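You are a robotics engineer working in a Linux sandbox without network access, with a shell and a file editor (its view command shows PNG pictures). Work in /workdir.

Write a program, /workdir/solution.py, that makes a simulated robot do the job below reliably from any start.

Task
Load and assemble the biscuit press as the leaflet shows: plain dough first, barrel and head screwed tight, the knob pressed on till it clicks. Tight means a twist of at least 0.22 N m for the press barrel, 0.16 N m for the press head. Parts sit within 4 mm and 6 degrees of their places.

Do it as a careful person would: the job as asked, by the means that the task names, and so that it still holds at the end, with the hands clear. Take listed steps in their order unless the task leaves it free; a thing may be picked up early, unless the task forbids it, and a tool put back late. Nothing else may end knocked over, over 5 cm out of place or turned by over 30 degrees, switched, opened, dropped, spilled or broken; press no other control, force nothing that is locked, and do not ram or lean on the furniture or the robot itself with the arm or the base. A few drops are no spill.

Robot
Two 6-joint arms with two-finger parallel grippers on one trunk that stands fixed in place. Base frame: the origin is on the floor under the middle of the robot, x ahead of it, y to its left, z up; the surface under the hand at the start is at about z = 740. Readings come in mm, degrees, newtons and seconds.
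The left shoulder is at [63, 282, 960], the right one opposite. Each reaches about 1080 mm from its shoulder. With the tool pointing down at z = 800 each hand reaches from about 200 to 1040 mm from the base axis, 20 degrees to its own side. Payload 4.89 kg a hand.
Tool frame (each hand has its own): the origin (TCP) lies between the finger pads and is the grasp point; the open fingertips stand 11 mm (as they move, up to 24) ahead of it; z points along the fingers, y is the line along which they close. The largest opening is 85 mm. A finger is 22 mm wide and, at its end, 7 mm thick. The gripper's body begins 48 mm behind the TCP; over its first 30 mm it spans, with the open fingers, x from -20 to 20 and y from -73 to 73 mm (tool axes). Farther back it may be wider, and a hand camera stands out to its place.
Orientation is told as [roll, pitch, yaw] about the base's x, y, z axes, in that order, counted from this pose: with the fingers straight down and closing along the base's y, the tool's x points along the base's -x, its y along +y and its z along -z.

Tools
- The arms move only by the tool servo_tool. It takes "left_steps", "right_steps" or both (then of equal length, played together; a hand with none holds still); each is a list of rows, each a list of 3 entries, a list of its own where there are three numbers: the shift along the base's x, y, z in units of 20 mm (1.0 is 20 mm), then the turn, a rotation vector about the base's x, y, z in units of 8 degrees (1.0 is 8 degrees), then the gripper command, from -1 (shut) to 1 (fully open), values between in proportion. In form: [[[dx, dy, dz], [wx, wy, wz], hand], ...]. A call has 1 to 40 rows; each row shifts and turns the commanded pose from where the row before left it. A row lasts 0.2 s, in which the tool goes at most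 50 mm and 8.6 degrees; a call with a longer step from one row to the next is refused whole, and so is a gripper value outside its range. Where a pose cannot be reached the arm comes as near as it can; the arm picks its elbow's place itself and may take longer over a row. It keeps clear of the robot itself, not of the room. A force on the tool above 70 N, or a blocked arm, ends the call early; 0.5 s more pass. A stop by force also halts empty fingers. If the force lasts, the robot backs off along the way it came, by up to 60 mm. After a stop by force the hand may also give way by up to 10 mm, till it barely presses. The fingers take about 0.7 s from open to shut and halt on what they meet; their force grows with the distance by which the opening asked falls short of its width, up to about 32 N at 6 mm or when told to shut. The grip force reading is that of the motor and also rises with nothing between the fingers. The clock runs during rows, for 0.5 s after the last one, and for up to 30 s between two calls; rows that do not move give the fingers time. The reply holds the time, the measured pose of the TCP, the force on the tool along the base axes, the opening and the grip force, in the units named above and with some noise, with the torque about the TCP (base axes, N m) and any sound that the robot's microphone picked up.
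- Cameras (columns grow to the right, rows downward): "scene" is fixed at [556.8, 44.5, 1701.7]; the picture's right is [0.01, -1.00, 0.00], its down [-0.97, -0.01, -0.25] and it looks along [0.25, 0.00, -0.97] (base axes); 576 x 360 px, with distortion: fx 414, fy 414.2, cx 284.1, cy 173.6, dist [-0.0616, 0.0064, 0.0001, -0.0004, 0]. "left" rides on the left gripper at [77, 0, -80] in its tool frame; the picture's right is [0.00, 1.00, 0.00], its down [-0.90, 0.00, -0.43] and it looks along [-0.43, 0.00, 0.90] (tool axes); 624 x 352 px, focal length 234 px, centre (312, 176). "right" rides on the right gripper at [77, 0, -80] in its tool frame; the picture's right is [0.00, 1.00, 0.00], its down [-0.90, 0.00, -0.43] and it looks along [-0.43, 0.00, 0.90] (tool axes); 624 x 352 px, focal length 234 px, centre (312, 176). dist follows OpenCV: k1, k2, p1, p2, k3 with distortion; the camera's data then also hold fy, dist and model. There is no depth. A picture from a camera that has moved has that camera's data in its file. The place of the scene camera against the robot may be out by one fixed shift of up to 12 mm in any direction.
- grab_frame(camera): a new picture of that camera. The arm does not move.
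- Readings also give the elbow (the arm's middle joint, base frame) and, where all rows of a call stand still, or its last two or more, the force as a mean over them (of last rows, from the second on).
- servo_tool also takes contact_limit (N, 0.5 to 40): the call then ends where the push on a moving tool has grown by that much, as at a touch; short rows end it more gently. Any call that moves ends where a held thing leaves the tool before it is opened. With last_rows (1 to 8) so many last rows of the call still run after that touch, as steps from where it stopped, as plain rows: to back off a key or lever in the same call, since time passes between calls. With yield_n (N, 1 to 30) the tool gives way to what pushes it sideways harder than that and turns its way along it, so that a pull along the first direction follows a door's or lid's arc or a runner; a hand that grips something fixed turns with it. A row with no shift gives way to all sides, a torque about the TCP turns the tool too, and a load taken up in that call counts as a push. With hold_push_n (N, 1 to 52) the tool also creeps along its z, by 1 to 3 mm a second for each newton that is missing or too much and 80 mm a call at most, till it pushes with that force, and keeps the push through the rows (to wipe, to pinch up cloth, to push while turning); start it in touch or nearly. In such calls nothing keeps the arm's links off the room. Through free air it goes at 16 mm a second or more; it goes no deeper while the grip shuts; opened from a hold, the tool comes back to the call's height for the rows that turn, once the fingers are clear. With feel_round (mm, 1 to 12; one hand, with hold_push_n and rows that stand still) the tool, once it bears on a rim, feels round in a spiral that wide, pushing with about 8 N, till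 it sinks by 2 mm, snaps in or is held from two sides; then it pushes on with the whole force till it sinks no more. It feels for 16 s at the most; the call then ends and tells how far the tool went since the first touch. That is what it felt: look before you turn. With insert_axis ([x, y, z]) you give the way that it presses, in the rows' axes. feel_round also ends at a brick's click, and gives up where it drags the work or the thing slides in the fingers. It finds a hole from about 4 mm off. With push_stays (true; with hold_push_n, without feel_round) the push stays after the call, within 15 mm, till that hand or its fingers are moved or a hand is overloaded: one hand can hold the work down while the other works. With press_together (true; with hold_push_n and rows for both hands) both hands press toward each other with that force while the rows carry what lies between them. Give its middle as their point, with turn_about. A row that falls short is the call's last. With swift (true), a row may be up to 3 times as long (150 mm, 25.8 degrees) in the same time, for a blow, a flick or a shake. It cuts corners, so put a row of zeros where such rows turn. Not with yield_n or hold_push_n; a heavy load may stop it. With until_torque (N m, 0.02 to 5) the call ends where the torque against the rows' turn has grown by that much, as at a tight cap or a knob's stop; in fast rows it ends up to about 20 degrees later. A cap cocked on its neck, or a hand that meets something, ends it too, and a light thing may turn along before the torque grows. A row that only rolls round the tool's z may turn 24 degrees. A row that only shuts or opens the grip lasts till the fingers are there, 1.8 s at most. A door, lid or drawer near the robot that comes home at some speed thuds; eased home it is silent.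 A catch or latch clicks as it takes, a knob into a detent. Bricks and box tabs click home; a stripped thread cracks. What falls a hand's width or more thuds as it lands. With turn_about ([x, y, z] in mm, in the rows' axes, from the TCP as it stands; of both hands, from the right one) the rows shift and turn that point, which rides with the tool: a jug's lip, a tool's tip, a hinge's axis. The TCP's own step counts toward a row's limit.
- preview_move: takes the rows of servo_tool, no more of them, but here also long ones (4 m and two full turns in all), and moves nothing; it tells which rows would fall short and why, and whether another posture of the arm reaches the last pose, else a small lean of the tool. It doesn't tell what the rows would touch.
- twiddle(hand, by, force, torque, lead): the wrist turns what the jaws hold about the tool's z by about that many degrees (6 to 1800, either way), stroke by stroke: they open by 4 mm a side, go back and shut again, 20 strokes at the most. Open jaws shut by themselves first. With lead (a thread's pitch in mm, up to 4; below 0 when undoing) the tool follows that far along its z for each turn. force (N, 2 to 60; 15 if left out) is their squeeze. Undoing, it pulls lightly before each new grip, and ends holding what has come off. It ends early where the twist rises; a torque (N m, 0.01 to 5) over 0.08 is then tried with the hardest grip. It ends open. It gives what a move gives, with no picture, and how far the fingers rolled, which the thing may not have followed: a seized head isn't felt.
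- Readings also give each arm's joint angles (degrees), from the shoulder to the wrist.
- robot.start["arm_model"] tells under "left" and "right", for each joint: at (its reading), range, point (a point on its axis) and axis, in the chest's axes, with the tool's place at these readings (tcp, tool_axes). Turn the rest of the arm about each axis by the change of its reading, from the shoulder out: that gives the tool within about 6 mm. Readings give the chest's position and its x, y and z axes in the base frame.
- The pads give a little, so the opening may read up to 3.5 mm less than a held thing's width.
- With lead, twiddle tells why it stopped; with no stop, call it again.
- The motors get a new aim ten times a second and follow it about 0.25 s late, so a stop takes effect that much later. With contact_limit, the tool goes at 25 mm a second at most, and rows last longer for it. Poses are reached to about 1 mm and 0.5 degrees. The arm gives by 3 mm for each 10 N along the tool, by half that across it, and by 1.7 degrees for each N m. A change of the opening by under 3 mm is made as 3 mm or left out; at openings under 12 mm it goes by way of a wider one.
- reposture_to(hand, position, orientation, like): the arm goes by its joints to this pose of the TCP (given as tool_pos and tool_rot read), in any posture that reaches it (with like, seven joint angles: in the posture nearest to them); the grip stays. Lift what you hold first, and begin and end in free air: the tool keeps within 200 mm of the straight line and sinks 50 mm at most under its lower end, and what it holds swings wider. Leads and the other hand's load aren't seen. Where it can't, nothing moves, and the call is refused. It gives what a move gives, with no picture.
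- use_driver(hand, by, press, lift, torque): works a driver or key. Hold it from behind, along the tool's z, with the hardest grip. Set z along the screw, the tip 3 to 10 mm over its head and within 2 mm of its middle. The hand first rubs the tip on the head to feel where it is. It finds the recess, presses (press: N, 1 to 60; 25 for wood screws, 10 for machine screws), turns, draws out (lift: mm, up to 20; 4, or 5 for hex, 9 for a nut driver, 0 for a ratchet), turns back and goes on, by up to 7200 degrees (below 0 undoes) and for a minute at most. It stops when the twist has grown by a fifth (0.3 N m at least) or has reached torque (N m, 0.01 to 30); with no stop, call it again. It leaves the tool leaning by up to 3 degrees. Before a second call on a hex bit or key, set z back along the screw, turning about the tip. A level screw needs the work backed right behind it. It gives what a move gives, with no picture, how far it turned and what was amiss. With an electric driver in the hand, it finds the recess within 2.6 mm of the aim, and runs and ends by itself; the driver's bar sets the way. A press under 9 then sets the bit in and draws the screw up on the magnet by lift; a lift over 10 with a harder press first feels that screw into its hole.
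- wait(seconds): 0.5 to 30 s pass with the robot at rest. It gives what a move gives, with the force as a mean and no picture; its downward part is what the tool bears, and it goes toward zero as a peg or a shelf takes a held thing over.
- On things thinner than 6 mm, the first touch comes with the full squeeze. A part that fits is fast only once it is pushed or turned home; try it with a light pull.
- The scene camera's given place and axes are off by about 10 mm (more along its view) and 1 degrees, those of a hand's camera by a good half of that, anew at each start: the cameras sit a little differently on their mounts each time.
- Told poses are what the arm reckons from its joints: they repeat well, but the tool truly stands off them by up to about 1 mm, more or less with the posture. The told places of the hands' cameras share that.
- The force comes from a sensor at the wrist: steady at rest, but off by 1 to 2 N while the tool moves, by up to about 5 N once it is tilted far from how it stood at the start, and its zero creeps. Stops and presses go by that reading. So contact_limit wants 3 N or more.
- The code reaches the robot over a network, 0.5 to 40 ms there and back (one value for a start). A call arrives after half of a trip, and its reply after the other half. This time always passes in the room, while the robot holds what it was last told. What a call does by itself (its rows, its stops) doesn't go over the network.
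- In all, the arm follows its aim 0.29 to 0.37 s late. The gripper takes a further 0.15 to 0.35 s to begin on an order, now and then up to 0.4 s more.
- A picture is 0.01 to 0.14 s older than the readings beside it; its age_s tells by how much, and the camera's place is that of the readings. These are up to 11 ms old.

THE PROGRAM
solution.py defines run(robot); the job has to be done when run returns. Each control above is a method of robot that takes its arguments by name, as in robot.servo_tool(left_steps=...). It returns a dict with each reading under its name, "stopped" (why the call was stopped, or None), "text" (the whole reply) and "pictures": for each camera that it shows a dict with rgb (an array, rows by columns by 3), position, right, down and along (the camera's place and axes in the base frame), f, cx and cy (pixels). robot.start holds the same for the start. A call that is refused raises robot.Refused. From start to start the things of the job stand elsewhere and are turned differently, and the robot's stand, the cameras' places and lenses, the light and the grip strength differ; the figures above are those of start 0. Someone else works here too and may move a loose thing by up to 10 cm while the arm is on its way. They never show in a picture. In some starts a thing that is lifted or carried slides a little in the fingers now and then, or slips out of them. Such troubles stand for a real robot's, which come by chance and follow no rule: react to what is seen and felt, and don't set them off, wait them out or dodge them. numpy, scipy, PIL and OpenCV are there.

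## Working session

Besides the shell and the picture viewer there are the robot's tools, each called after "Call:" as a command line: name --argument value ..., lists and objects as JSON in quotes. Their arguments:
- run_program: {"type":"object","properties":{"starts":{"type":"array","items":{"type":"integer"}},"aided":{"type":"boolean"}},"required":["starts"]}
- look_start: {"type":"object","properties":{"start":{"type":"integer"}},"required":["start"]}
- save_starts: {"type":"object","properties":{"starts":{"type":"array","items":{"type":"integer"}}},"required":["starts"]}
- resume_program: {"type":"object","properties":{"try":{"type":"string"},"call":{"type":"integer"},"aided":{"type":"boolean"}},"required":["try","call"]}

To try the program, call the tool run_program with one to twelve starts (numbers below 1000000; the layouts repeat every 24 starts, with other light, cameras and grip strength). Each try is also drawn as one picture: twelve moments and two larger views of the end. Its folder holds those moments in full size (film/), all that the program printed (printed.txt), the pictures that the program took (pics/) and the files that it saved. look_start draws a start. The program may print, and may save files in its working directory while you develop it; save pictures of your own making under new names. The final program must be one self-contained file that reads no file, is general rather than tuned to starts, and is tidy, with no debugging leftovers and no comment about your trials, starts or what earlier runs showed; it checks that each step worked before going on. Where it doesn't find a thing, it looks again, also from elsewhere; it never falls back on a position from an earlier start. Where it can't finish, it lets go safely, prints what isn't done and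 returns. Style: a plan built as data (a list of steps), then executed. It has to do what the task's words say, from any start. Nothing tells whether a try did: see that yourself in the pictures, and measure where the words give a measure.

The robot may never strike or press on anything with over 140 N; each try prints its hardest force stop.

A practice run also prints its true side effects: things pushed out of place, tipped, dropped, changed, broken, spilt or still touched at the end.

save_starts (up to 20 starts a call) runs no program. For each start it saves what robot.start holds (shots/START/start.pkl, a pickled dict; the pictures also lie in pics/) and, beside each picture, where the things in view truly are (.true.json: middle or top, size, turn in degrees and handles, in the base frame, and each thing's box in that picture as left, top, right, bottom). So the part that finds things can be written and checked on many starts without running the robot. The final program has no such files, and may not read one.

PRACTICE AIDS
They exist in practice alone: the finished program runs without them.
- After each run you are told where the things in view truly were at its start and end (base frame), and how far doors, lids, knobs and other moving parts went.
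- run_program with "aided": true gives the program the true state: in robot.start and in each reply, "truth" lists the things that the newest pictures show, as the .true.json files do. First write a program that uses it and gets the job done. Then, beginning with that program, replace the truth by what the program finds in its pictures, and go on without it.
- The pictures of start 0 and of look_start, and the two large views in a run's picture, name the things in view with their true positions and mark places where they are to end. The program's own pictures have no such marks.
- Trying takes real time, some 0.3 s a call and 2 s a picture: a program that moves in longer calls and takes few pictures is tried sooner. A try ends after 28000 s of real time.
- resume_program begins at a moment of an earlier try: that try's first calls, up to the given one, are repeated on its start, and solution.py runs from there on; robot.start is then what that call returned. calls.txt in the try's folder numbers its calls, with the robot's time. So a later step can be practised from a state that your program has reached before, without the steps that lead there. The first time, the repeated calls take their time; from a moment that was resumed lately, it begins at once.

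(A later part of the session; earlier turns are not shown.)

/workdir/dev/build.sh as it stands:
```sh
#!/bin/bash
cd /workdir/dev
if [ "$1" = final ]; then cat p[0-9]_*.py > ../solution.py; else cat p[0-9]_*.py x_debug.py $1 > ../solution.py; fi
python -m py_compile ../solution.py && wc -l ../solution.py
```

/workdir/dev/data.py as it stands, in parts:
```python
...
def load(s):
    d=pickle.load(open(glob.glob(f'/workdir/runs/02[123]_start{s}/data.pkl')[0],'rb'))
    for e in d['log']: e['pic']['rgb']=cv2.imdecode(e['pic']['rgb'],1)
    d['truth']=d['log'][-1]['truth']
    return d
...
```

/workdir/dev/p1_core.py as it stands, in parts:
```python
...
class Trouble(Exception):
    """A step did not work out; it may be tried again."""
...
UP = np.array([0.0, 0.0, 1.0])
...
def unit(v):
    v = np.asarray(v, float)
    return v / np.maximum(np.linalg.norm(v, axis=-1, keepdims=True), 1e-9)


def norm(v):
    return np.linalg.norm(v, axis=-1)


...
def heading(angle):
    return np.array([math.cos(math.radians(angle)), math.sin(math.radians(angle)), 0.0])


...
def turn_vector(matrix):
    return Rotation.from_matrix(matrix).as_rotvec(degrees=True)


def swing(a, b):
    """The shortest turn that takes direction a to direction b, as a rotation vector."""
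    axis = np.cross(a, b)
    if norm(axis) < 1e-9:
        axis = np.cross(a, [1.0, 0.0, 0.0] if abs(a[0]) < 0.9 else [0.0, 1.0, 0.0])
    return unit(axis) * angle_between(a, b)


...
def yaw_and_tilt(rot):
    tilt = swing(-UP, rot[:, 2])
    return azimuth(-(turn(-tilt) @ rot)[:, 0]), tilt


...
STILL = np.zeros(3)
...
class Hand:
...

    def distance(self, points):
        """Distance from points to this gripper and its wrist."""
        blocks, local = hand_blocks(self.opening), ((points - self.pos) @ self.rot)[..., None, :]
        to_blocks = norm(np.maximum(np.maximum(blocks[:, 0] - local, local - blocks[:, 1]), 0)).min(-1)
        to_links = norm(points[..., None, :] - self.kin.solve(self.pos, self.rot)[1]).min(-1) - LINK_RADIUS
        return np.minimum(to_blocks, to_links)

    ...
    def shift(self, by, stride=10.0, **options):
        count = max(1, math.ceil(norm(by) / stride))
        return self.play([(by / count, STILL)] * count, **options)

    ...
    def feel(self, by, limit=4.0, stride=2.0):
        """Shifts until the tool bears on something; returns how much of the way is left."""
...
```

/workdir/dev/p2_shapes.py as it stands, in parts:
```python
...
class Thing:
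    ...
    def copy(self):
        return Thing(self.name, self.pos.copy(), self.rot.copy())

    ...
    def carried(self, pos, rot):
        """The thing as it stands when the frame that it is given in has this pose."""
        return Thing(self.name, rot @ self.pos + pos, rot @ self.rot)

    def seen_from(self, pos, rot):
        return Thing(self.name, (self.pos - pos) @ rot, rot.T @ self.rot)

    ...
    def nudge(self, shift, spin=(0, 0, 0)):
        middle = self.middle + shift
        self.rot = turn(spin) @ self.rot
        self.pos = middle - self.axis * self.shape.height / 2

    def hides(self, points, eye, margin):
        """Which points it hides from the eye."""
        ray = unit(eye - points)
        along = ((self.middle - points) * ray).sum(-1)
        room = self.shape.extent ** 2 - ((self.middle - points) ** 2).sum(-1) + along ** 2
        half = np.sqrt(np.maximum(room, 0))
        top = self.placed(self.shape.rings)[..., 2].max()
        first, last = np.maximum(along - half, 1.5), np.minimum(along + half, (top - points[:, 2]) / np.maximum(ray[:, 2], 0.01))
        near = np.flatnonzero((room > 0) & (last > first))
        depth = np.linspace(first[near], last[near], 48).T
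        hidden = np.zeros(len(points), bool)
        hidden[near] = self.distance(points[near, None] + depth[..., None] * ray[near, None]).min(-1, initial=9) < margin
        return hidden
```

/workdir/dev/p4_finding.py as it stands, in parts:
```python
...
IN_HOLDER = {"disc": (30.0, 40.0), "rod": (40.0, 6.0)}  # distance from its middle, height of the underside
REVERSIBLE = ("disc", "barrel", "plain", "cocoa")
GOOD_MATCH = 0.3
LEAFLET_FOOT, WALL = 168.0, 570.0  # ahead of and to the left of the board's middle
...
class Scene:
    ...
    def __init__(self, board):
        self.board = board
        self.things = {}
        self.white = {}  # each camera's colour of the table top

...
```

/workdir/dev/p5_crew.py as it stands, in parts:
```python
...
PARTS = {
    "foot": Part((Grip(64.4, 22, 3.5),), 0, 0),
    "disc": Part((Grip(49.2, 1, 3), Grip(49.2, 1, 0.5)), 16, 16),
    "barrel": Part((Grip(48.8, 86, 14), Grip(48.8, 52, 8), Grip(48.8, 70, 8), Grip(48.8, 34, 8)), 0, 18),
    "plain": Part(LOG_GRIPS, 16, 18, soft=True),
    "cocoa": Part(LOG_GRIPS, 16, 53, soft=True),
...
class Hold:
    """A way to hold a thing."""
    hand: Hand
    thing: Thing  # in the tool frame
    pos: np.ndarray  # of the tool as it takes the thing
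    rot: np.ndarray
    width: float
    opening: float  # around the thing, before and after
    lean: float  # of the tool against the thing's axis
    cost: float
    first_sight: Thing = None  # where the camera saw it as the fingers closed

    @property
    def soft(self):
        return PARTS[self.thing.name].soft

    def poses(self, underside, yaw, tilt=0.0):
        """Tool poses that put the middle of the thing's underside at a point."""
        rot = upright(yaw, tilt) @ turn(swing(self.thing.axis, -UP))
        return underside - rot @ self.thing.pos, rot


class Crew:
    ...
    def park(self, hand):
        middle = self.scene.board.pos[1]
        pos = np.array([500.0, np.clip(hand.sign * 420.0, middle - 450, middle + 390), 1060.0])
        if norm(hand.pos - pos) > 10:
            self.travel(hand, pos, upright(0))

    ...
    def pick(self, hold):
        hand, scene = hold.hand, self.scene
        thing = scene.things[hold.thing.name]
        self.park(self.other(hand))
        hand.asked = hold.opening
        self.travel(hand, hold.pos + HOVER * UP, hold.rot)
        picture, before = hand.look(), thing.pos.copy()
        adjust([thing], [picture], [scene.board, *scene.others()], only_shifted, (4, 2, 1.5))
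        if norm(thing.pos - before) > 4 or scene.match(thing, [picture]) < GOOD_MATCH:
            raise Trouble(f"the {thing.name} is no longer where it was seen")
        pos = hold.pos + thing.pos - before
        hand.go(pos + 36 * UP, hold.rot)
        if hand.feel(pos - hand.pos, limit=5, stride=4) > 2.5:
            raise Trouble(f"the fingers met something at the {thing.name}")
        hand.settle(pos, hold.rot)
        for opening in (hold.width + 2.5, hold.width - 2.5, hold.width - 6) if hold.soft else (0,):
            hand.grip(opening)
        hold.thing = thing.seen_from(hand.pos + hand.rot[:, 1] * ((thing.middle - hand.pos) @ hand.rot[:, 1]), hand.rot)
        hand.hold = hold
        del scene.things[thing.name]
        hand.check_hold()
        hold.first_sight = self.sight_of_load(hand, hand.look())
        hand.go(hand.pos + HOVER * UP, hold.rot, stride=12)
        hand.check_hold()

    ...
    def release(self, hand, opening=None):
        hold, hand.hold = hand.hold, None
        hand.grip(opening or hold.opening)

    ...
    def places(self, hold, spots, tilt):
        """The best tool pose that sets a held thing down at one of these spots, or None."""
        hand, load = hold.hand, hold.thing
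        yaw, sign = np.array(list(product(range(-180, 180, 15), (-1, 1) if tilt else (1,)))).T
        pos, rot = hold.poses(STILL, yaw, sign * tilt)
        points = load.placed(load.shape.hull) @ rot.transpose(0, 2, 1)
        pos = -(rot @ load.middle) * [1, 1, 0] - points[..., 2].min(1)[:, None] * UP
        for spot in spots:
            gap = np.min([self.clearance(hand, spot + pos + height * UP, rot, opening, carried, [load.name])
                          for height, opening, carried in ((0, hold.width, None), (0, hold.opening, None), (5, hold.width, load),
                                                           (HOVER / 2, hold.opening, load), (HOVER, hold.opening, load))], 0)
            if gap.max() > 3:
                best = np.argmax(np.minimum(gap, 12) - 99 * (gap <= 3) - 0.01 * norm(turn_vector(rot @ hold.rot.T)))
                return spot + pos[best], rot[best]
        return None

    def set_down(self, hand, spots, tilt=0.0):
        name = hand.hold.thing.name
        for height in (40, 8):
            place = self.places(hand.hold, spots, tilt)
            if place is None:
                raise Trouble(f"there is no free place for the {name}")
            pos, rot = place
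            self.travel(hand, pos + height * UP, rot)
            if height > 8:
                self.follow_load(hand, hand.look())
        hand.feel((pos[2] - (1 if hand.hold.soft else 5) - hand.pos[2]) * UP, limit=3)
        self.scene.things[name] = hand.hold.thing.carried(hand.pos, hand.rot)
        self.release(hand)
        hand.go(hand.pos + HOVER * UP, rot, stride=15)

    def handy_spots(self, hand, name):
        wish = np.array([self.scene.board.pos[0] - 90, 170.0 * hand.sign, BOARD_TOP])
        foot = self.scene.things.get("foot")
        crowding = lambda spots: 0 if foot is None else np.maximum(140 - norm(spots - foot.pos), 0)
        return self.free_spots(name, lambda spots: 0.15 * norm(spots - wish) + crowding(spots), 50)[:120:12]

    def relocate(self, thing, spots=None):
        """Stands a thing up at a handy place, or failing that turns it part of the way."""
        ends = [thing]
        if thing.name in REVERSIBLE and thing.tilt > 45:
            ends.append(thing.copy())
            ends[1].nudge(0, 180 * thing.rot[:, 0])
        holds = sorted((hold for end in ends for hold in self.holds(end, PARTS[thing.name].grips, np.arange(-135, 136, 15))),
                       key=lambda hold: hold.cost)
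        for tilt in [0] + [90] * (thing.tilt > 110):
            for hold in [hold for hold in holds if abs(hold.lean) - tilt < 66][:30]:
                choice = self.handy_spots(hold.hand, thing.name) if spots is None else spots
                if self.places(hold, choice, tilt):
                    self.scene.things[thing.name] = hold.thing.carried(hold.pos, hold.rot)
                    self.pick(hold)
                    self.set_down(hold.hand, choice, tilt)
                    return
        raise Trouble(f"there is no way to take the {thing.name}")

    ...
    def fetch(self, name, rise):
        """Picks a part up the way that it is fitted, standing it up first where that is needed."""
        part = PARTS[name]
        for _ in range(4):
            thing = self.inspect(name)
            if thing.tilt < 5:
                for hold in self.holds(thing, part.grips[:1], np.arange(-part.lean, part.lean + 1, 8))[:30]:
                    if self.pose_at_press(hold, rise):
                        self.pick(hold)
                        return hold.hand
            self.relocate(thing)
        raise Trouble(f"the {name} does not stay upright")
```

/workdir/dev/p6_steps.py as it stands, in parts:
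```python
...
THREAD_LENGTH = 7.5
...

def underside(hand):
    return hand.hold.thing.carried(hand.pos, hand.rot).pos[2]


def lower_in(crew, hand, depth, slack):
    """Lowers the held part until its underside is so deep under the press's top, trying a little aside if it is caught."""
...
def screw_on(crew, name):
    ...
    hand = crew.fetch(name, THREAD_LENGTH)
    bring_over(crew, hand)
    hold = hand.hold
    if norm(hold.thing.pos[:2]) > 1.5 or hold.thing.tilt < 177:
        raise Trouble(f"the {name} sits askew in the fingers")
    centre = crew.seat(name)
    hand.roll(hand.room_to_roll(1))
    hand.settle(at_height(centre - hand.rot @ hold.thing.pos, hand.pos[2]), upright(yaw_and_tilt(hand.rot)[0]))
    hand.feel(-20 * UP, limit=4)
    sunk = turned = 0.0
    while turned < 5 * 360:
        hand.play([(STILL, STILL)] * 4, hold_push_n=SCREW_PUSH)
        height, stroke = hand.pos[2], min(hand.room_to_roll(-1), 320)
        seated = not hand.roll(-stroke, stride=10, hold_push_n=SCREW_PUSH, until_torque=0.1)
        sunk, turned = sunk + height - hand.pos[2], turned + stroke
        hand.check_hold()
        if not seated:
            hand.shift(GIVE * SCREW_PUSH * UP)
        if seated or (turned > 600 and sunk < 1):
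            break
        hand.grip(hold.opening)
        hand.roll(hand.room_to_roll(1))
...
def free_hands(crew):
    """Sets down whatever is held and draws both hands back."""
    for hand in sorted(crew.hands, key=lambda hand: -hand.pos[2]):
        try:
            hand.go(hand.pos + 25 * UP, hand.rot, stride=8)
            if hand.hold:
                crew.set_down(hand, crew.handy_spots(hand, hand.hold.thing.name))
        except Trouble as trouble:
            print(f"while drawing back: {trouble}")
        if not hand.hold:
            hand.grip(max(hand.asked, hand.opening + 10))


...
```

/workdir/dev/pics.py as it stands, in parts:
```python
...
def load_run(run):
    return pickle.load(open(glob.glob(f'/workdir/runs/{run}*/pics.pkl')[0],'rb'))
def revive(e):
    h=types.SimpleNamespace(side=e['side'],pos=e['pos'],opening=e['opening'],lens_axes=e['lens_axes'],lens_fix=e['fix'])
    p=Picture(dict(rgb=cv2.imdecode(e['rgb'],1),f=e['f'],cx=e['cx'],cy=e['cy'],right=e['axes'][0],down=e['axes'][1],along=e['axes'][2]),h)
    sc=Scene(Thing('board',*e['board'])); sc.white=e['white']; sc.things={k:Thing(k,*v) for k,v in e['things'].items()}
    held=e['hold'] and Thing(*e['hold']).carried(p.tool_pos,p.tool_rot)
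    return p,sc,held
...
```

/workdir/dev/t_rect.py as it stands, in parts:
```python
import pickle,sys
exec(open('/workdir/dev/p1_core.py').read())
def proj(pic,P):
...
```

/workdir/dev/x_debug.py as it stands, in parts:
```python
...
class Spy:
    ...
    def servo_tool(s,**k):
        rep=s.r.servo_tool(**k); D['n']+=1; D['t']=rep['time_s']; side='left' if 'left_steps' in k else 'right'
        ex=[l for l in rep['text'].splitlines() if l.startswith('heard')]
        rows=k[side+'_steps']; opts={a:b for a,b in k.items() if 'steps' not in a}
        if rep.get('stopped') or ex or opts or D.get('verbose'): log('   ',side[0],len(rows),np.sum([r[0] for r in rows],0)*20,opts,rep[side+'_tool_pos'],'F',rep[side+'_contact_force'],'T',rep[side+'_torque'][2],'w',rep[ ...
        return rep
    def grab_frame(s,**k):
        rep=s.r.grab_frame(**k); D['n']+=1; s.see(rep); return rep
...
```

View /workdir/v.png

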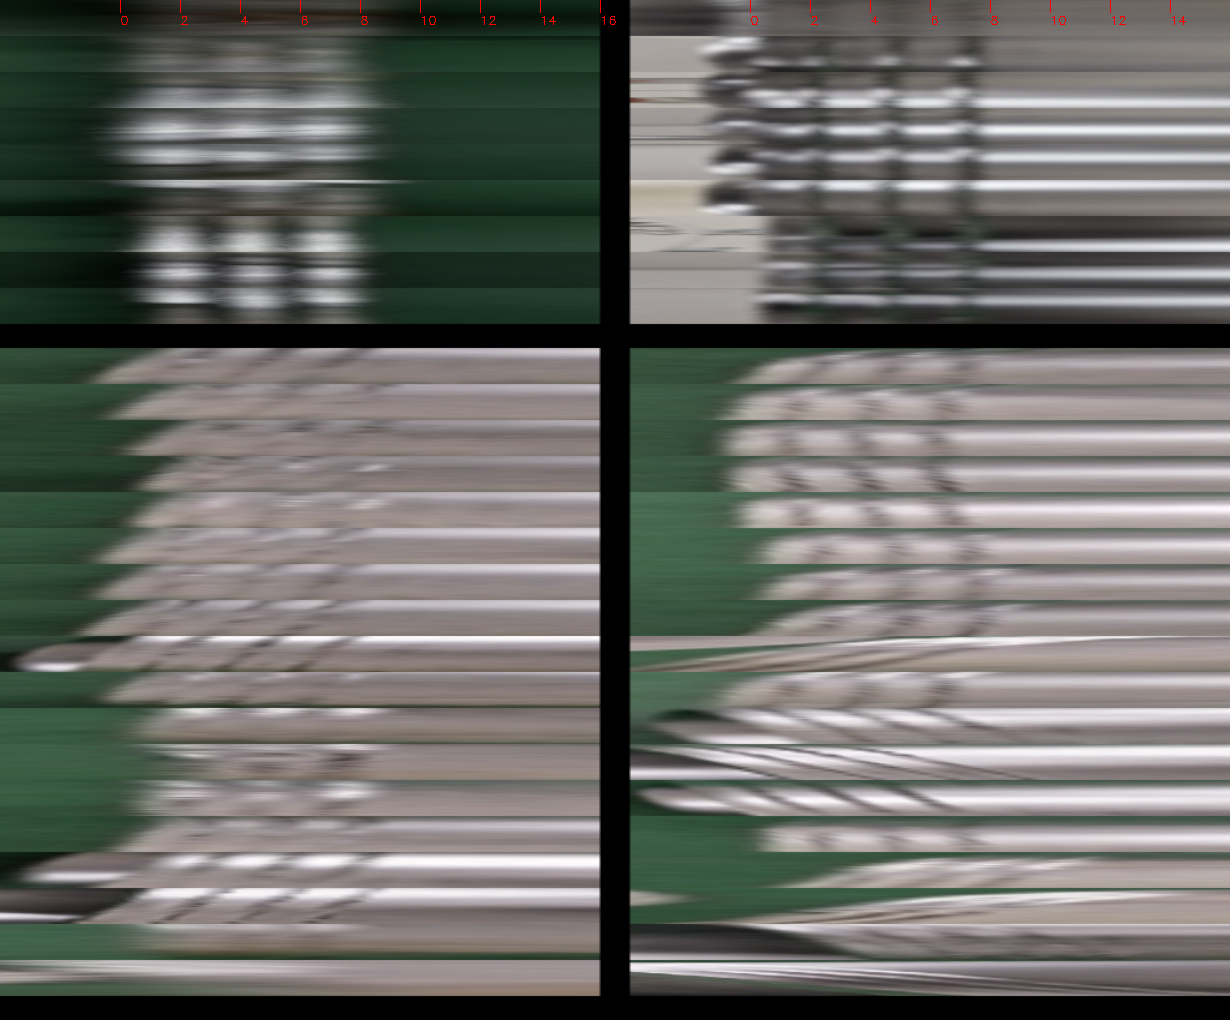

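```bash
cd /workdir; sed -n 325,356p runs/025_start0/calls.txt | cut -c1-200
cat > solution.py <<'E'
import numpy as np
def run(robot):
    def s(rows,**k):
        r=robot.servo_tool(left_steps=rows,**k)
        print(len(rows),k,r['left_tool_pos'],r['left_tool_rot'][2],'F',r['left_contact_force'],'T',r['left_torque'][2],r['left_gripper_width'],(r['stopped'] or '')[:50],[l for l in r['text'].splitlines() if l.startswith('heard')])
        return r
    Z=[0,0,0]
    r=s([[Z,Z,-1]]*2)
    # down to underside 777.5
    s([[[0,0,(777.3+93.3-r['left_tool_pos'][2])/20/8],Z,-1]]*8)
    for i in range(4): s([[Z,[0,0,-1],-1]]*8+[[Z,Z,-1]]*2)
    s([[[0,0,-0.1],Z,-1]]*1+[[Z,Z,-1]]*2)
    s([[[0,0,-0.1],Z,-1]]*1+[[Z,Z,-1]]*2)
    s([[[0,0,-0.1],Z,-1]]*1+[[Z,Z,-1]]*2)
    s([[[0,0,-0.1],Z,-1]]*1+[[Z,Z,-1]]*2)
    s([[Z,[0,0,-1],-1]]*5+[[Z,Z,-1]]*2)
    for i in range(4): s([[[0,0,0.2],Z,-1]]*1+[[Z,Z,-1]]*2)
    print([ (o['name'],o['centre'],o['tilt']) for o in robot.grab_frame(camera='left')['truth']])
E
```

```text
325 456.5 s grab_frame
326 458.5 s servo_tool
327 460.6 s servo_tool
328 461.5 s servo_tool
329 462.4 s servo_tool
330 462.4 s grab_frame
331 463.9 s servo_tool
332 466.0 s servo_tool
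333 466.9 s servo_tool
334 467.8 s servo_tool
335 468.7 s servo_tool
336 471.0 s servo_tool
337 472.3 s servo_tool
338 473.5 s servo_tool
339 474.8 s servo_tool
340 476.3 s servo_tool
341 477.3 s servo_tool
342 478.8 s servo_tool
343 482.6 s servo_tool
344 484.6 s servo_tool
345 491.9 s servo_tool
346 492.8 s servo_tool
347 494.1 s servo_tool
348 495.6 s servo_tool
349 496.5 s servo_tool
350 498.0 s servo_tool
351 502.3 s servo_tool
352 503.4 s servo_tool
353 504.3 s servo_tool
354 504.3 s grab_frame
355 505.4 s servo_tool
356 506.5 s servo_tool
```

Call:
resume_program --try "025_start0" --call 335 --aided true

```text
start 0: the program ran to its end; ended at 495 s after 16 calls; force stops 0; side effects: press barrel is still touched; picture: runs/027_start0/film.png
truly, at the start (base frame, mm): biscuit press foot middle [757.0, 8.0, 765.0], turned 174.0 degrees; star disc middle [859.0, 270.0, 793.0], turned -92.0 degrees; plain dough log middle [930.0, 83.0, 769.0], turned -39.0 degrees; cocoa dough log middle [675.0, -147.0, 769.0], turned -2.0 degrees; press piston middle [922.0, -167.0, 765.0], turned -106.0 degrees; press rod middle [857.0, 200.0, 813.0], turned -92.0 degrees; press barrel middle [761.0, 142.0, 776.0], turned 52.0 degrees; press head middle [892.0, -44.0, 765.0], turned -43.0 degrees; press knob middle [846.0, -151.0, 764.0], turned -56.0 degrees; beech holder middle [858.0, 240.0, 772.0], turned -92.0 degrees; green prep board middle [813.0, 81.0, 746.0], turned -92.0 degrees
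truly, at the end (base frame, mm): biscuit press foot middle [757.0, 9.0, 765.0], turned 174.0 degrees; star disc middle [758.0, 9.0, 784.0], turned -141.0 degrees; plain dough log middle [930.0, 83.0, 769.0], turned -39.0 degrees; cocoa dough log middle [675.0, -147.0, 769.0], turned -2.0 degrees; press piston middle [922.0, -167.0, 765.0], turned -106.0 degrees; press rod middle [857.0, 200.0, 813.0], turned -92.0 degrees; press barrel middle [757.0, 9.0, 835.0], turned 175.0 degrees; press head middle [892.0, -44.0, 765.0], turned -43.0 degrees; press knob middle [846.0, -151.0, 764.0], turned -56.0 degrees; green prep board middle [813.0, 81.0, 746.0], turned -92.0 degrees; beech holder middle [858.0, 240.0, 772.0], turned -92.0 degrees; biscuit press leaflet middle [1125.0, 133.0, 873.0], turned -85.0 degrees
truly, parts that move: door turns from 0 (shut) to 100 (open) degrees: 0 at the start, 0 to 0 on the way, 0 at the end
2 {} [758.0, 9.4, 876.1] 144.7 F [-0.8, -0.7, -0.7] T 0.01 48.1  []
8 {} [757.6, 9.5, 870.6] 144.7 F [-0.7, 0.2, -0.3] T 0.01 48.1  []
10 {} [757.6, 9.1, 870.0] 81.0 F [-1.0, -0.8, -0.8] T 0.01 48.1  []
10 {} [757.6, 9.2, 870.0] 16.9 F [-0.7, -0.5, -0.9] T 0.01 48.1  []
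10 {} [757.7, 9.1, 870.2] -47.1 F [-0.1, -0.4, -1.1] T -0.01 48.1  []
10 {} [757.9, 9.1, 870.1] -110.7 F [-1.0, -0.3, -0.9] T 0.01 48.1  []
3 {} [758.0, 9.3, 868.6] -111.2 F [-0.7, -0.3, -0.3] T 0.0 48.1  []
3 {} [757.9, 9.0, 865.8] -111.2 F [-0.8, -0.2, -0.3] T 0.01 48.1  []
3 {} [757.9, 9.1, 864.7] -111.2 F [-0.9, -0.7, -0.4] T 0.02 48.1  []
3 {} [757.9, 9.0, 863.9] -111.2 F [-1.5, -0.7, 2.9] T 0.03 48.1  []
7 {} [757.2, 9.1, 863.9] -151.0 F [-0.1, -0.3, 2.8] T 0.09 48.1  []
3 {} [757.3, 8.9, 866.4] -151.0 F [-1.2, -0.5, -0.9] T 0.01 48.1  []
3 {} [757.3, 9.1, 870.2] -151.0 F [-0.4, -0.3, -0.9] T 0.0 48.1  []
3 {} [757.4, 9.0, 874.8] -151.0 F [-1.1, -0.5, -0.7] T -0.01 48.1  []
3 {} [757.5, 9.0, 878.4] -151.0 F [-0.6, -0.1, -1.8] T -0.01 48.1  []
[('biscuit press foot', [757.0, 9.0, 765.0], 0), ('star disc', [758.0, 9.0, 784.0], 0), ('plain dough log', [930.0, 83.0, 769.0], 0), ('cocoa dough log', [675.0, -147.0, 769.0], 0), ('press piston', [922.0, -167.0, 765.0], 0), ('press rod', [857.0, 200.0, 813.0], 0), ('press barrel', [757.0, 9.0, 835.0], 180), ('press head', [892.0, -44.0, 765.0], 0), ('press knob', [846.0, -151.0, 764.0], 0), ('green prep board', [813.0, 81.0, 746.0], 0), ('beech holder', [858.0, 240.0, 772.0], 0), ('biscuit press leaflet', [1125.0, 133.0, 873.0], 0)]
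```

```bash
cd /workdir; head -60 runs/025_start0/log.txt | cut -c1-210; python - <<'E'
import json,glob
for s in range(24):
    f=glob.glob(f'shots/{s}/pics/*scene*.true.json')[0]
    t=json.load(open(f))
    th={o['name']:o for o in (t if isinstance(t,list) else t.get('things',t))}
    b=th['green prep board']
    for n,o in th.items():
        if o['tilt']>3 and 'leaflet' not in n: print(s,n,o['centre'],o['yaw'],o['tilt'],'board',b['centre'],b['yaw'],'rel',o['yaw']-b['yaw'])
E
```

```text
[0 t0] survey
[49 t78] search foot [10] 2 [758.0, 9.0, 766.0] err [0.9, 1.0, 0.5] tilt 0.0/0 m=0.80 0.5s
[115 t149] == end stand the foot within reach True cpu 13s [-6.05, 1.65, -7.19, -0.44, -0.03, 0.08] [0.26, 0.09, -1.11, 0.42, 0.19, -0.34]
[123 t167] search disc [28] 2 [860.0, 269.0, 793.0] err [0.8, -0.7, 0.0] tilt 0.0/0 m=1.07 0.3s
[123 t167] pick disc left [859.83, 269.27, 811.24] yaw 30 slant 0 lean 0.0 open 65.2 cost 1.67
[130 t177]     l 9 [-0.15, -0.11, -35.26] {'contact_limit': 5} [859.8, 269.2, 811.8] F [-1.2, -0.5, 0.2] T 0.01 w 65.1 0.0  []
[138 t184]   truth moved press barrel [761.0, 142.0, 776.0] [774.0, 160.0, 777.0] 90
[138 t184]   load disc pic 31 seen-exp [-0.46, 0.05, 0.46] [-0.09, -0.31, 0.0] true-exp [0.33, 0.27, -1.0] 1 col [(84, 115)]
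[139 t186] picked w 48.1 in hand [0.67, 0.01, 19.69] [-0.0, -0.01, -1.0]
[144 t193]   load disc pic 32 seen-exp [-0.31, 0.11, 0.26] [-0.09, -0.21, 0.0] true-exp [0.09, 0.89, -0.9] 1 col [(34, 34)]
[144 t193]   press pic 32 l [757.06, 7.71] shift [-0.18, -0.09] err [0.1, -0.3, 0.5] tilt 0.0/0
[154 t203]     l 5 [0.0, 0.0, -8.68] {'contact_limit': 3} [757.1, 8.1, 800.8] F [-0.7, -1.0, 1.2] T 0.02 w 48.1 31.6 in row 5 (left hand): the force on the tool changed by as much as w []
[156 t206]     l 2 [0.0, 0.0, -2.48] {'contact_limit': 3} [757.2, 8.1, 800.8] F [-0.7, -0.7, 0.9] T 0.01 w 48.1 31.5 in row 2 (left hand): the force on the tool changed by as much as w []
[163 t218]     l 18 [0.0, 0.0, -34.37] {'contact_limit': 3} [756.6, 7.1, 794.9] F [-0.8, -0.2, 1.4] T 0.01 w 0.0 22.1 in row 18 (left hand): the force on the tool changed by as much as  []
[165 t220]     l 3 [0.0, 0.0, -4.77] {'contact_limit': 3} [756.6, 7.1, 794.9] F [-0.6, -0.4, 1.3] T 0.0 w 0.0 22.2 in row 3 (left hand): the force on the tool changed by as much as w []
[167 t222] touch disc 0.61
[167 t222] == end lay the disc in the foot True cpu 1s
[172 t230]   truth moved star disc [757.0, 8.0, 811.0] [757.0, 8.0, 769.0] 0
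[175 t236] search barrel [33] 2 [773.0, 157.0, 776.0] err [-0.8, -2.6, -0.7] tilt 90.0/90 m=0.53 0.5s
[175 t236] pick barrel left [738.84, 180.02, 781.52] yaw -33 slant 45 lean -45.0 open 64.8 cost 48.04
[181 t245]     l 10 [-0.7, 0.6, -37.07] {'contact_limit': 5} [739.8, 181.6, 780.8] F [-1.7, 0.5, -0.8] T 0.06 w 64.8 0.1  []
[193 t256]   load barrel pic 36 seen-exp [-1.43, -0.07, 1.65] [0.21, 0.03, 0.21] true-exp [-0.15, 0.03, 0.69] 90 col [(99, 104)]
[194 t258] picked w 48.5 in hand [-60.73, -0.06, 68.76] [0.7, 0.0, -0.71]
[198 t264]   load barrel pic 37 seen-exp [-1.38, 0.06, 3.15] [-0.08, 2.69, -0.08] true-exp [-1.24, -0.34, 2.47] 177 col [(71, 111)]
[201 t268]     l 7 [0.0, 0.0, -13.17] {'contact_limit': 3} [724.6, 161.2, 846.8] F [-1.2, -0.5, 1.9] T -0.07 w 48.1 31.3 in row 6 (left hand): the force on the tool changed by as much as w []
[203 t271]     l 4 [0.0, 0.0, -6.97] {'contact_limit': 3} [724.6, 161.1, 846.8] F [-1.3, 0.0, 2.2] T -0.05 w 48.1 31.7 in row 3 (left hand): the force on the tool changed by as much as w []
[206 t275] set down barrel [721.6, 164.32, 753.93] 0.19
[210 t281]   truth moved press barrel [721.0, 166.0, 839.0] [721.0, 163.0, 802.0] 180
[214 t287] search barrel [38] 2 [721.0, 163.0, 802.0] err [0.2, -0.2, -0.0] tilt 0.0/180 m=0.89 0.5s
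[214 t287] pick barrel left [721.21, 162.82, 845.3] yaw 0 slant 0 lean 0.0 open 64.8 cost 1.34
[220 t296]     l 10 [0.16, -0.09, -36.61] {'contact_limit': 5} [720.6, 163.2, 844.3] F [-0.3, -0.5, -0.3] T 0.02 w 65.1 0.0  []
[224 t300]   load barrel pic 41 seen-exp [-1.0, -0.08, 1.21] [-0.06, 0.47, -0.0] true-exp [-0.34, 0.2, -0.02] 180 col [(100, 108)]
[225 t302] picked w 48.1 in hand [0.04, 0.34, 93.41] [0.0, -0.01, -1.0]
[229 t305]   load barrel pic 42 seen-exp [-0.76, -0.0, 1.2] [-0.06, 0.72, -0.0] true-exp [-0.22, 0.86, -0.32] 180 col [(73, 76)]
[229 t305]   press pic 42 l [757.26, 7.81] shift [0.21, 0.1] err [0.3, -0.2, 0.5] tilt 0.0/0
[234 t313]     l 10 [0.0, 0.0, -20.0] {'contact_limit': 4} [756.2, 8.5, 864.1] F [-1.2, 0.0, 1.4] T 0.02 w 48.1 31.5 in row 9 (left hand): the force on the tool changed by as much as w []
[236 t316]     l 4 [0.0, 0.0, -7.0] {'contact_limit': 4} [756.2, 8.5, 864.1] F [-1.3, 0.1, 1.0] T 0.02 w 48.1 32.1 in row 4 (left hand): the force on the tool changed by as much as w []
[238 t318]     l 4 [0.0, 0.0, 0.0] {'hold_push_n': 12.0} [756.0, 8.3, 864.0] F [-4.2, 1.1, 11.8] T 0.04 w 48.1 31.7  []
[239 t320]     l 32 [0.0, 0.0, 0.0] {'hold_push_n': 12.0, 'until_torque': 0.1} [756.6, 8.4, 863.8] F [-1.2, -0.8, 2.1] T 0.01 w 48.1 31.6 in row 3 (left hand): the torque grew by the amount asked; the comm []
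[245 t336] !! TROUBLE <run_path>.Trouble: the barrel has not run down its thread
[252 t347]   load barrel pic 43 seen-exp [-0.64, -0.16, 0.95] [-0.06, 0.76, -0.01] true-exp [0.1, 0.62, -0.02] 179 col [(96, 103)]
[255 t351]     l 7 [0.0, 0.0, -13.63] {'contact_limit': 3} [721.0, 164.6, 845.5] F [-1.2, -0.4, 1.4] T 0.02 w 48.1 32.1 in row 7 (left hand): the force on the tool changed by as much as w []
[257 t353]     l 3 [0.0, 0.0, -5.13] {'contact_limit': 3} [721.0, 164.6, 845.5] F [-1.0, -0.6, 1.2] T 0.02 w 48.1 31.8 in row 3 (left hand): the force on the tool changed by as much as w []
[260 t357] set down barrel [720.8, 164.13, 752.09] 0.14
[261 t359] survey
[267 t364]   truth moved press barrel [722.0, 165.0, 842.0] [721.0, 165.0, 802.0] 180
[303 t416] search barrel [44] 10 [721.0, 164.0, 802.0] err [0.2, -0.7, -0.0] tilt 0.0/180 m=0.89 2.4s
[312 t442] search barrel [54] 2 [720.0, 164.0, 802.0] err [-1.3, -0.9, 0.0] tilt 0.0/180 m=0.66 0.5s
[312 t442] pick barrel left [719.67, 164.14, 845.31] yaw 0 slant 0 lean 0.0 open 64.8 cost 1.29
[318 t450]     l 9 [-0.48, -0.79, -35.5] {'contact_limit': 5} [720.3, 163.3, 845.7] F [-0.7, -0.6, 0.6] T 0.02 w 65.1 0.0  []
[325 t456]   load barrel pic 57 seen-exp [-0.89, -0.24, 1.33] [-0.08, 0.49, -0.0] true-exp [-0.44, -0.01, -0.01] 180 col [(100, 109)]
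[326 t458] picked w 48.1 in hand [-0.02, 0.08, 93.31] [-0.0, -0.0, -1.0]
[330 t462]   load barrel pic 58 seen-exp [-0.71, -0.13, 1.46] [0.05, 0.88, -0.0] true-exp [-0.45, 0.8, -0.21] 180 col [(73, 77)]
[330 t462]   press pic 58 l [757.75, 8.52] shift [-0.47, -0.58] err [0.8, -0.5, 0.5] tilt 0.0/0
[336 t471]     l 10 [0.0, 0.0, -20.0] {'contact_limit': 4} [757.4, 9.3, 863.9] F [-0.5, 0.2, 0.8] T 0.02 w 48.1 31.7 in row 9 (left hand): the force on the tool changed by as much as w []
[338 t474]     l 4 [0.0, 0.0, -7.9] {'contact_limit': 4} [757.4, 9.3, 863.9] F [-0.7, 0.0, 1.3] T 0.02 w 48.1 31.1 in row 3 (left hand): the force on the tool changed by as much as w []
[340 t476]     l 4 [0.0, 0.0, 0.0] {'hold_push_n': 12.0} [757.3, 9.4, 863.9] F [-3.3, 1.8, 11.7] T 0.02 w 48.1 31.8  []
[341 t477]     l 32 [0.0, 0.0, 0.0] {'hold_push_n': 12.0, 'until_torque': 0.1} [757.7, 9.0, 863.8] F [-0.4, -0.7, 1.4] T 0.01 w 48.1 31.8 in row 3 (left hand): the torque grew by the amount asked; the comm []
[347 t494] !! TROUBLE <run_path>.Trouble: the barrel has not run down its thread
[354 t504]   truth moved star disc [758.0, 9.0, 769.0] [722.0, 164.0, 753.0] 0
0 press barrel [761.0, 142.0, 776.0] 52.0 90 board [813.0, 81.0, 746.0] -92.0 rel 144.0Traceback (most recent call last):
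  File "<stdin>", line 6, in <module>
KeyError: 'green prep board'
```

```bash
cd /workdir; python - <<'E'
import json,glob
for s in range(24):
    th={}
    for f in glob.glob(f'shots/{s}/pics/*.true.json'):
        t=json.load(open(f)); th.update({o['name']:o for o in (t if isinstance(t,list) else t.get('things',t))})
    b=th.get('green prep board') or th['beech holder']
    for n,o in th.items():
        if o['tilt']>3 and 'leaflet' not in n: print(s,n,o['centre'],o['yaw'],o['tilt'],'board',b['centre'],b['yaw'],'rel',o['yaw']-b['yaw'])
E
```

```text
0 press barrel [761.0, 142.0, 776.0] 52.0 90 board [813.0, 81.0, 746.0] -92.0 rel 144.0Traceback (most recent call last):
  File "<stdin>", line 8, in <module>
KeyError: 'tilt'
```

```bash
cd /workdir; python - <<'E'
import json,glob
for s in range(24):
    th={}
    for f in glob.glob(f'shots/{s}/pics/*.true.json'):
        t=json.load(open(f)); th.update({o['name']:o for o in (t if isinstance(t,list) else t.get('things',t))})
    b=th.get('green prep board') or th['beech holder']
    for n,o in th.items():
        if o.get('tilt',0)>3 and 'leaflet' not in n: print(s,n,o['centre'],o['yaw'],o['tilt'],'board',b['centre'],b['yaw'],'rel',o['yaw']-b['yaw'])
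E
```

```text
0 press barrel [761.0, 142.0, 776.0] 52.0 90 board [813.0, 81.0, 746.0] -92.0 rel 144.0
4 press barrel [751.0, 58.0, 776.0] -27.0 90 board [797.0, 50.0, 746.0] -90.0 rel 63.0
4 press knob [763.0, -269.0, 758.0] 176.0 90 board [797.0, 50.0, 746.0] -90.0 rel 266.0Traceback (most recent call last):
  File "<stdin>", line 6, in <module>
KeyError: 'beech holder'
```

```bash
cd /workdir; python - <<'E'
import json,glob
for s in range(24):
    th={}
    for f in glob.glob(f'shots/{s}/pics/*.true.json'):
        t=json.load(open(f)); th.update({o['name']:o for o in (t if isinstance(t,list) else t.get('things',t))})
    b=th.get('green prep board') or th.get('star disc')
    for n,o in th.items():
        if o.get('tilt',0)>3 and 'leaflet' not in n: print(s,n,o['centre'],o['yaw'],o['tilt'],'board',b['centre'],b['yaw'],'rel',o['yaw']-b['yaw'])
E
```

```text
0 press barrel [761.0, 142.0, 776.0] 52.0 90 board [813.0, 81.0, 746.0] -92.0 rel 144.0
4 press barrel [751.0, 58.0, 776.0] -27.0 90 board [797.0, 50.0, 746.0] -90.0 rel 63.0
4 press knob [763.0, -269.0, 758.0] 176.0 90 board [797.0, 50.0, 746.0] -90.0 rel 266.0
5 press barrel [774.0, 17.0, 776.0] -2.0 90 board [865.0, 157.0, 793.0] -92.0 rel 90.0
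6 press barrel [777.0, -5.0, 777.0] 17.0 90 board [805.0, 45.0, 746.0] -90.0 rel 107.0
8 press barrel [820.0, 131.0, 776.0] 97.0 90 board [859.0, 76.0, 746.0] -93.0 rel 190.0
9 press knob [826.0, -318.0, 752.0] -152.0 180 board [797.0, 38.0, 746.0] -89.0 rel -63.0
11 press barrel [845.0, 145.0, 776.0] 82.0 90 board [805.0, 95.0, 746.0] -90.0 rel 172.0
15 press barrel [819.0, 16.0, 776.0] 28.0 90 board [889.0, 155.0, 793.0] -87.0 rel 115.0
16 cocoa dough log [885.0, -299.0, 759.0] -160.0 93 board [791.0, 47.0, 746.0] -90.0 rel -70.0
16 press piston [757.0, -266.0, 760.0] -120.0 27 board [791.0, 47.0, 746.0] -90.0 rel -30.0
17 press barrel [770.0, 16.0, 776.0] 84.0 90 board [868.0, 176.0, 793.0] -94.0 rel 178.0
19 press piston [751.0, -317.0, 760.0] -109.0 27 board [855.0, -5.0, 746.0] -90.0 rel -19.0
20 cocoa dough log [737.0, -300.0, 764.0] -55.0 27 board [850.0, 17.0, 746.0] -89.0 rel 34.0
20 press barrel [851.0, 67.0, 776.0] 78.0 90 board [850.0, 17.0, 746.0] -89.0 rel 167.0
20 press knob [862.0, -311.0, 758.0] -5.0 90 board [850.0, 17.0, 746.0] -89.0 rel 84.0
21 press barrel [778.0, -55.0, 777.0] -4.0 90 board [846.0, 186.0, 793.0] -90.0 rel 86.0
23 press barrel [844.0, 184.0, 776.0] 92.0 90 board [819.0, 138.0, 746.0] -88.0 rel 180.0
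```

```bash
cd /workdir/dev; python - <<'E'
from pics import *
P=load_run('026_start0')
T={int(l.split()[0]):l.split()[1] for l in open('../runs/026_start0/calls.txt') if l[0].isdigit()}
print([(T.get(e['n']),e['truth']['press barrel']['centre'][:2],e['truth']['press barrel']['yaw'],e['truth']['biscuit press foot']['centre'][:2]) for e in P])
for s in range(96,120):
    d=load(s)
    c=np.array([e['truth']['press barrel']['centre'] for e in d['log'] if 'press barrel' in e['truth']])
    if c[0,2]<790: print(s,s%24,len(c),(c[::3,:2]-c[0,:2]).astype(int).tolist())
E
```

```text
[('6.4', [761.0, 142.0], 52.0, [757.0, 8.0]), ('11.8', [761.0, 142.0], 52.0, [757.0, 8.0]), ('17.9', [761.0, 142.0], 52.0, [757.0, 8.0]), ('22.2', [761.0, 142.0], 52.0, [757.0, 8.0]), ('28.5', [761.0, 142.0], 52.0, [757.0, 8.0]), ('36.4', [761.0, 142.0], 52.0, [757.0, 8.0]), ('41.8', [761.0, 142.0], 52.0, [757.0, 8.0]), ('48.7', [761.0, 142.0], 52.0, [757.0, 8.0]), ('53.0', [761.0, 142.0], 52.0, [757.0, 8.0]), ('59.3', [761.0, 142.0], 52.0, [757.0, 8.0]), ('76.9', [761.0, 142.0], 52.0, [757.0, 8.0]), ('82.3', [761.0, 142.0], 52.0, [757.0, 8.0]), ('90.4', [761.0, 142.0], 52.0, [757.0, 8.0]), ('93.7', [761.0, 142.0], 52.0, [757.0, 8.0]), ('96.9', [761.0, 142.0], 52.0, [757.0, 8.0]), ('100.2', [761.0, 142.0], 52.0, [757.0, 8.0]), ('105.2', [761.0, 142.0], 52.0, [757.0, 8.0]), ('109.4', [761.0, 142.0], 52.0, [757.0, 8.0]), ('114.4', [761.0, 142.0], 52.0, [757.0, 8.0]), ('117.7', [761.0, 142.0], 52.0, [757.0, 8.0]), ('129.3', [761.0, 142.0], 52.0, [757.0, 8.0]), ('133.2', [761.0, 142.0], 52.0, [757.0, 8.0]), ('136.3', [761.0, 142.0], 52.0, [757.0, 8.0]), ('140.2', [761.0, 142.0], 52.0, [757.0, 8.0]), ('143.4', [761.0, 142.0], 52.0, [757.0, 8.0]), ('147.3', [761.0, 142.0], 52.0, [757.0, 8.0]), ('150.3',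 [761.0, 142.0], 52.0, [757.0, 8.0]), ('154.4', [761.0, 142.0], 52.0, [757.0, 8.0]), ('163.6', [761.0, 142.0], 52.0, [757.0, 8.0]), ('169.0', [761.0, 142.0], 52.0, [757.0, 8.0]), ('173.3', [761.0, 142.0], 52.0, [757.0, 8.0]), ('177.7', [761.0, 142.0], 52.0, [757.0, 8.0]), ('181.1', [761.0, 142.0], 52.0, [757.0, 8.0]), ('185.4', [761.0, 142.0], 52.0, [757.0, 8.0]), ('196.6', [761.0, 142.0], 52.0, [757.0, 8.0]), ('202.4', [766.0, 150.0], 52.0, [706.0, -54.0]), ('207.2', [766.0, 150.0], 52.0, [706.0, -54.0]), ('212.8', [766.0, 150.0], 52.0, [706.0, -54.0]), ('219.2', [766.0, 150.0], 52.0, [706.0, -54.0]), ('222.4', [766.0, 150.0], 52.0, [706.0, -54.0]), ('225.9', [766.0, 150.0], 52.0, [706.0, -54.0]), ('229.0', [766.0, 150.0], 52.0, [706.0, -54.0]), ('232.6', [766.0, 150.0], 52.0, [706.0, -54.0]), ('235.7', [766.0, 150.0], 52.0, [706.0, -54.0])]
96 0 21 [[0, 0], [0, 0], [0, 0], [0, 0], [0, 0], [0, 0], [0, 0]]
100 4 21 [[0, 0], [0, 0], [0, 0], [0, 0], [0, 0], [0, 0], [0, 0]]
101 5 21 [[0, 0], [0, 0], [0, 0], [0, 0], [0, 0], [0, 0], [0, 0]]
102 6 21 [[0, 0], [0, 0], [0, 0], [0, 0], [0, 0], [0, 0], [0, 0]]
104 8 21 [[0, 0], [0, 0], [0, 0], [0, 0], [0, 0], [0, 0], [0, 0]]
107 11 21 [[0, 0], [0, 0], [0, 0], [0, 0], [0, 0], [0, 0], [0, 0]]
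111 15 21 [[0, 0], [0, 0], [0, 0], [0, 0], [0, 0], [0, 0], [0, 0]]
113 17 21 [[0, 0], [0, 0], [0, 0], [0, 0], [0, 0], [0, 0], [0, 0]]
116 20 23 [[0, 0], [0, 0], [0, 0], [0, 0], [0, 0], [0, 0], [0, 0], [0, 0]]
117 21 21 [[0, 0], [0, 0], [0, 0], [0, 0], [0, 0], [0, 0], [0, 0]]
119 23 21 [[0, 0], [0, 0], [0, 0], [0, 0], [0, 0], [0, 0], [0, 0]]
```

```bash
cd /workdir/dev; python pics.py 026_start0 33 34 35 36; python - <<'E'
from pics import *
P=load_run('026_start0')
for k in (33,34,35,36):
    p,sc,_=revive(P[k]); print(k,P[k]['n'],p.tool_pos,yaw_and_tilt(p.tool_rot),sc.things.keys())
E
sed -n 138,150p ../runs/026_start0/calls.txt
```

```text
33 136 [749.8 148.2 809.1] (134.96058309006474, array([24.83766971, 24.83873819, -0.        ])) dict_keys(['foot', 'holder', 'head', 'plain', 'cocoa', 'knob', 'disc', 'rod', 'piston', 'barrel'])
34 141 [758.2 182.5 823.8] (-89.88413590445035, array([-50.12547422,   0.07963624,   0.        ])) dict_keys(['foot', 'holder', 'head', 'plain', 'cocoa', 'knob', 'disc', 'rod', 'piston', 'barrel'])
35 146 [775.8 121.5 806.1] (-45.325449690387096, array([-35.41335707, -35.40860267,   0.        ])) dict_keys(['foot', 'holder', 'head', 'plain', 'cocoa', 'knob', 'disc', 'rod', 'piston', 'barrel'])
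36 150 [763.6 138.2 812.7] (0.38896735502908975, array([ -0.05635032, -50.18388388,   0.        ])) dict_keys(['foot', 'holder', 'head', 'plain', 'cocoa', 'knob', 'disc', 'rod', 'piston', 'barrel'])
138 194.8 s servo_tool
139 195.7 s servo_tool
140 196.6 s servo_tool
141 196.6 s grab_frame
142 197.5 s servo_tool
143 200.4 s servo_tool
144 201.5 s servo_tool
145 202.4 s servo_tool
146 202.4 s grab_frame
147 203.3 s servo_tool
148 206.2 s servo_tool
149 207.1 s servo_tool
150 207.2 s grab_frame
```

View /workdir/v.png

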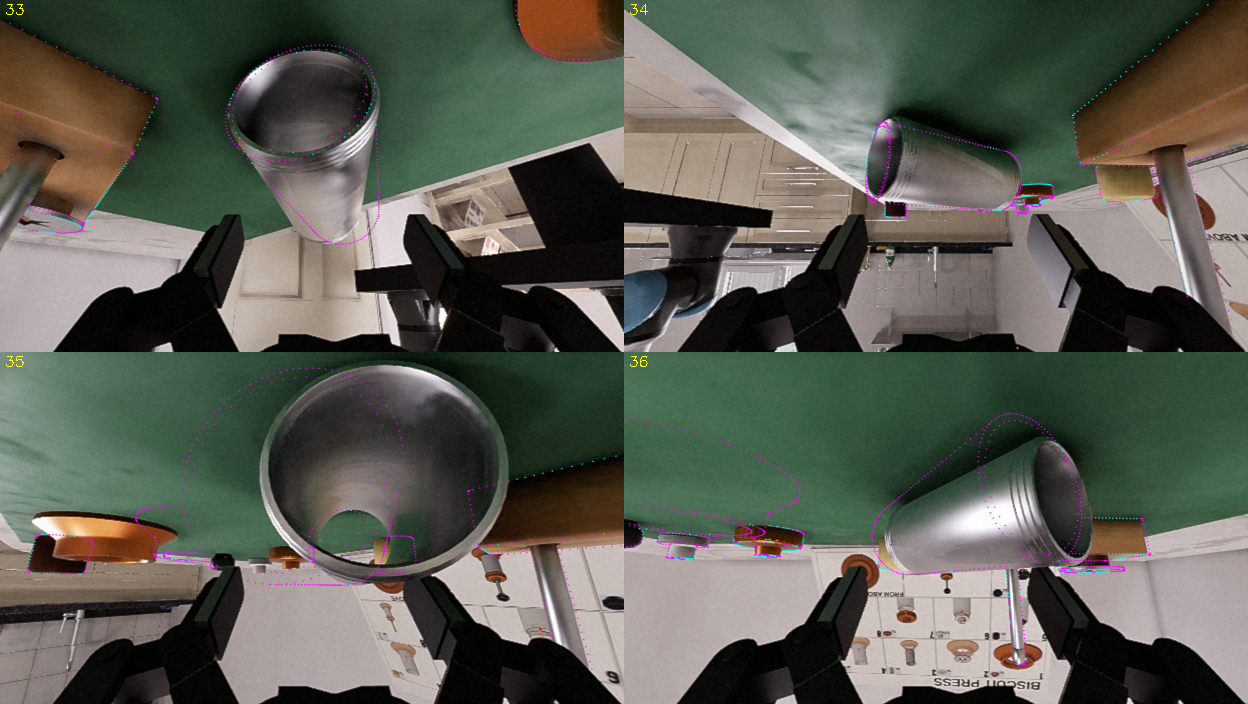

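```bash
cd /workdir/dev; cat > ed.py <<'E'
"""usage: from ed import sub; sub(file, old, new)"""
def sub(f,old,new):
    s=open('/workdir/dev/'+f).read()
    assert s.count(old)==1,(f,s.count(old),old[:60])
    open('/workdir/dev/'+f,'w').write(s.replace(old,new))
E
python - <<'E'
from ed import sub
sub('p4_finding.py','''REVERSIBLE = ("disc", "barrel", "plain", "cocoa")
''','''TWO_ENDED = ("disc", "barrel", "plain", "cocoa")  # both ends look alike
TOP_GUESS = heading(-55) + 3 * UP  # until more is known, the end that points this way is taken for the top
''')
s=open('p4_finding.py').read().replace('REVERSIBLE','TWO_ENDED'); open('p4_finding.py','w').write(s)
sub('p4_finding.py','''        self.white = {}''','''        self.tops = dict.fromkeys(TWO_ENDED, TOP_GUESS)
        self.white = {}''')
sub('p4_finding.py','''if thing.name in TWO_ENDED and thing.tilt > 90:
            thing.nudge(0, 180 * thing.rot[:, 0])''','''if thing.axis @ self.tops.get(thing.name, STILL) < 0:
            thing.flip()''')
sub('p2_shapes.py','''    def hides(''','''    def flip(self):
        self.nudge(STILL, 180 * self.rot[:, 0])

    def hides(''')
sub('p5_crew.py','''        """Stands a thing up at a handy place, or failing that turns it part of the way."""
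        ends = [thing]
        if thing.name in REVERSIBLE and thing.tilt > 45:
            ends.append(thing.copy())
            ends[1].nudge(0, 180 * thing.rot[:, 0])
        holds = sorted((hold for end in ends for hold in self.holds(end, PARTS[thing.name].grips, np.arange(-135, 136, 15))),
                       key=lambda hold: hold.cost)
        for tilt in [0] + [90] * (thing.tilt > 110):
''','''        """Stands a thing up at a handy place, or failing that lays it there with its top toward the arm."""
        holds = self.holds(thing, PARTS[thing.name].grips, np.arange(-135, 136, 15))
        for tilt in [0] + [90] * (thing.tilt > 45):
''')
sub('p5_crew.py','''                    self.scene.things[thing.name] = hold.thing.carried(hold.pos, hold.rot)
''','')
sub('p5_crew.py','''                best = np.argmax(np.minimum(gap, 12) - 99 * (gap <= 3) - 0.01 * norm(turn_vector(rot @ hold.rot.T)))
''','''                toward_arm = rot @ load.axis @ unit((hand.kin.base - spot) * [1, 1, 0])
                best = np.argmax(np.minimum(gap, 12) - 99 * (gap <= 3) + 10 * toward_arm - 0.01 * norm(turn_vector(rot @ hold.rot.T)))
''')
sub('p5_crew.py','''        self.scene.things[name] = hand.hold.thing.carried(hand.pos, hand.rot)
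        self.release(hand)
''','''        self.scene.things[name] = hand.load
        if name in TWO_ENDED:
            self.scene.tops[name] = hand.load.axis + 0.3 * UP
        self.release(hand)
''')
sub('p1_core.py','''    def distance(self, points):
        """Distance from points to this gripper''','''    @property
    def load(self):
        return self.hold.thing.carried(self.pos, self.rot)

    def distance(self, points):
        """Distance from points to this gripper''')
sub('p6_steps.py','''def underside(hand):
    return hand.hold.thing.carried(hand.pos, hand.rot).pos[2]


''','')
s=open('p6_steps.py').read().replace('underside(hand)','hand.load.pos[2]').replace('hand.hold.thing.carried(hand.pos, hand.rot)','hand.load'); open('p6_steps.py','w').write(s)
sub('p5_crew.py','''        hold.thing = thing.seen_from(hand.pos + hand.rot[:, 1] * ((thing.middle - hand.pos) @ hand.rot[:, 1]), hand.rot)
''','''        held = hold.thing = thing.seen_from(hand.pos, hand.rot)
        held.nudge(held.middle * [0, -1, 0], swing(held.axis, held.axis * [1, 0, 1]))  # the pads square it up
''')
sub('p5_crew.py','for _ in range(4):\n            thing = self.inspect','for _ in range(6):\n            thing = self.inspect')
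sub('p6_steps.py','''    hand.feel(-20 * UP, limit=4)
''','''    if hand.feel((centre[2] + THREAD_LENGTH - 4 - hand.load.pos[2]) * UP, limit=4, stride=1) < 1:
        hand.shift(30 * UP)
        crew.set_down(hand, crew.handy_spots(hand, name))
        if name in TWO_ENDED:
            crew.scene.tops[name] = -UP
        raise Trouble(f"this end of the {name} meets no thread")
''')
sub('p6_steps.py','until_torque=0.1)','until_torque=0.15)')
sub('p6_steps.py','''    for hand in sorted(crew.hands, key=lambda hand: -hand.pos[2]):
        crew.park(hand)
''','''    for hand in sorted(crew.hands, key=lambda hand: -hand.pos[2]) if crew.scene else ():
        try:
            crew.park(hand)
        except Trouble as trouble:
            print(f"while drawing back: {trouble}")
''')
E
./build.sh
```

```text
1714 ../solution.py
```

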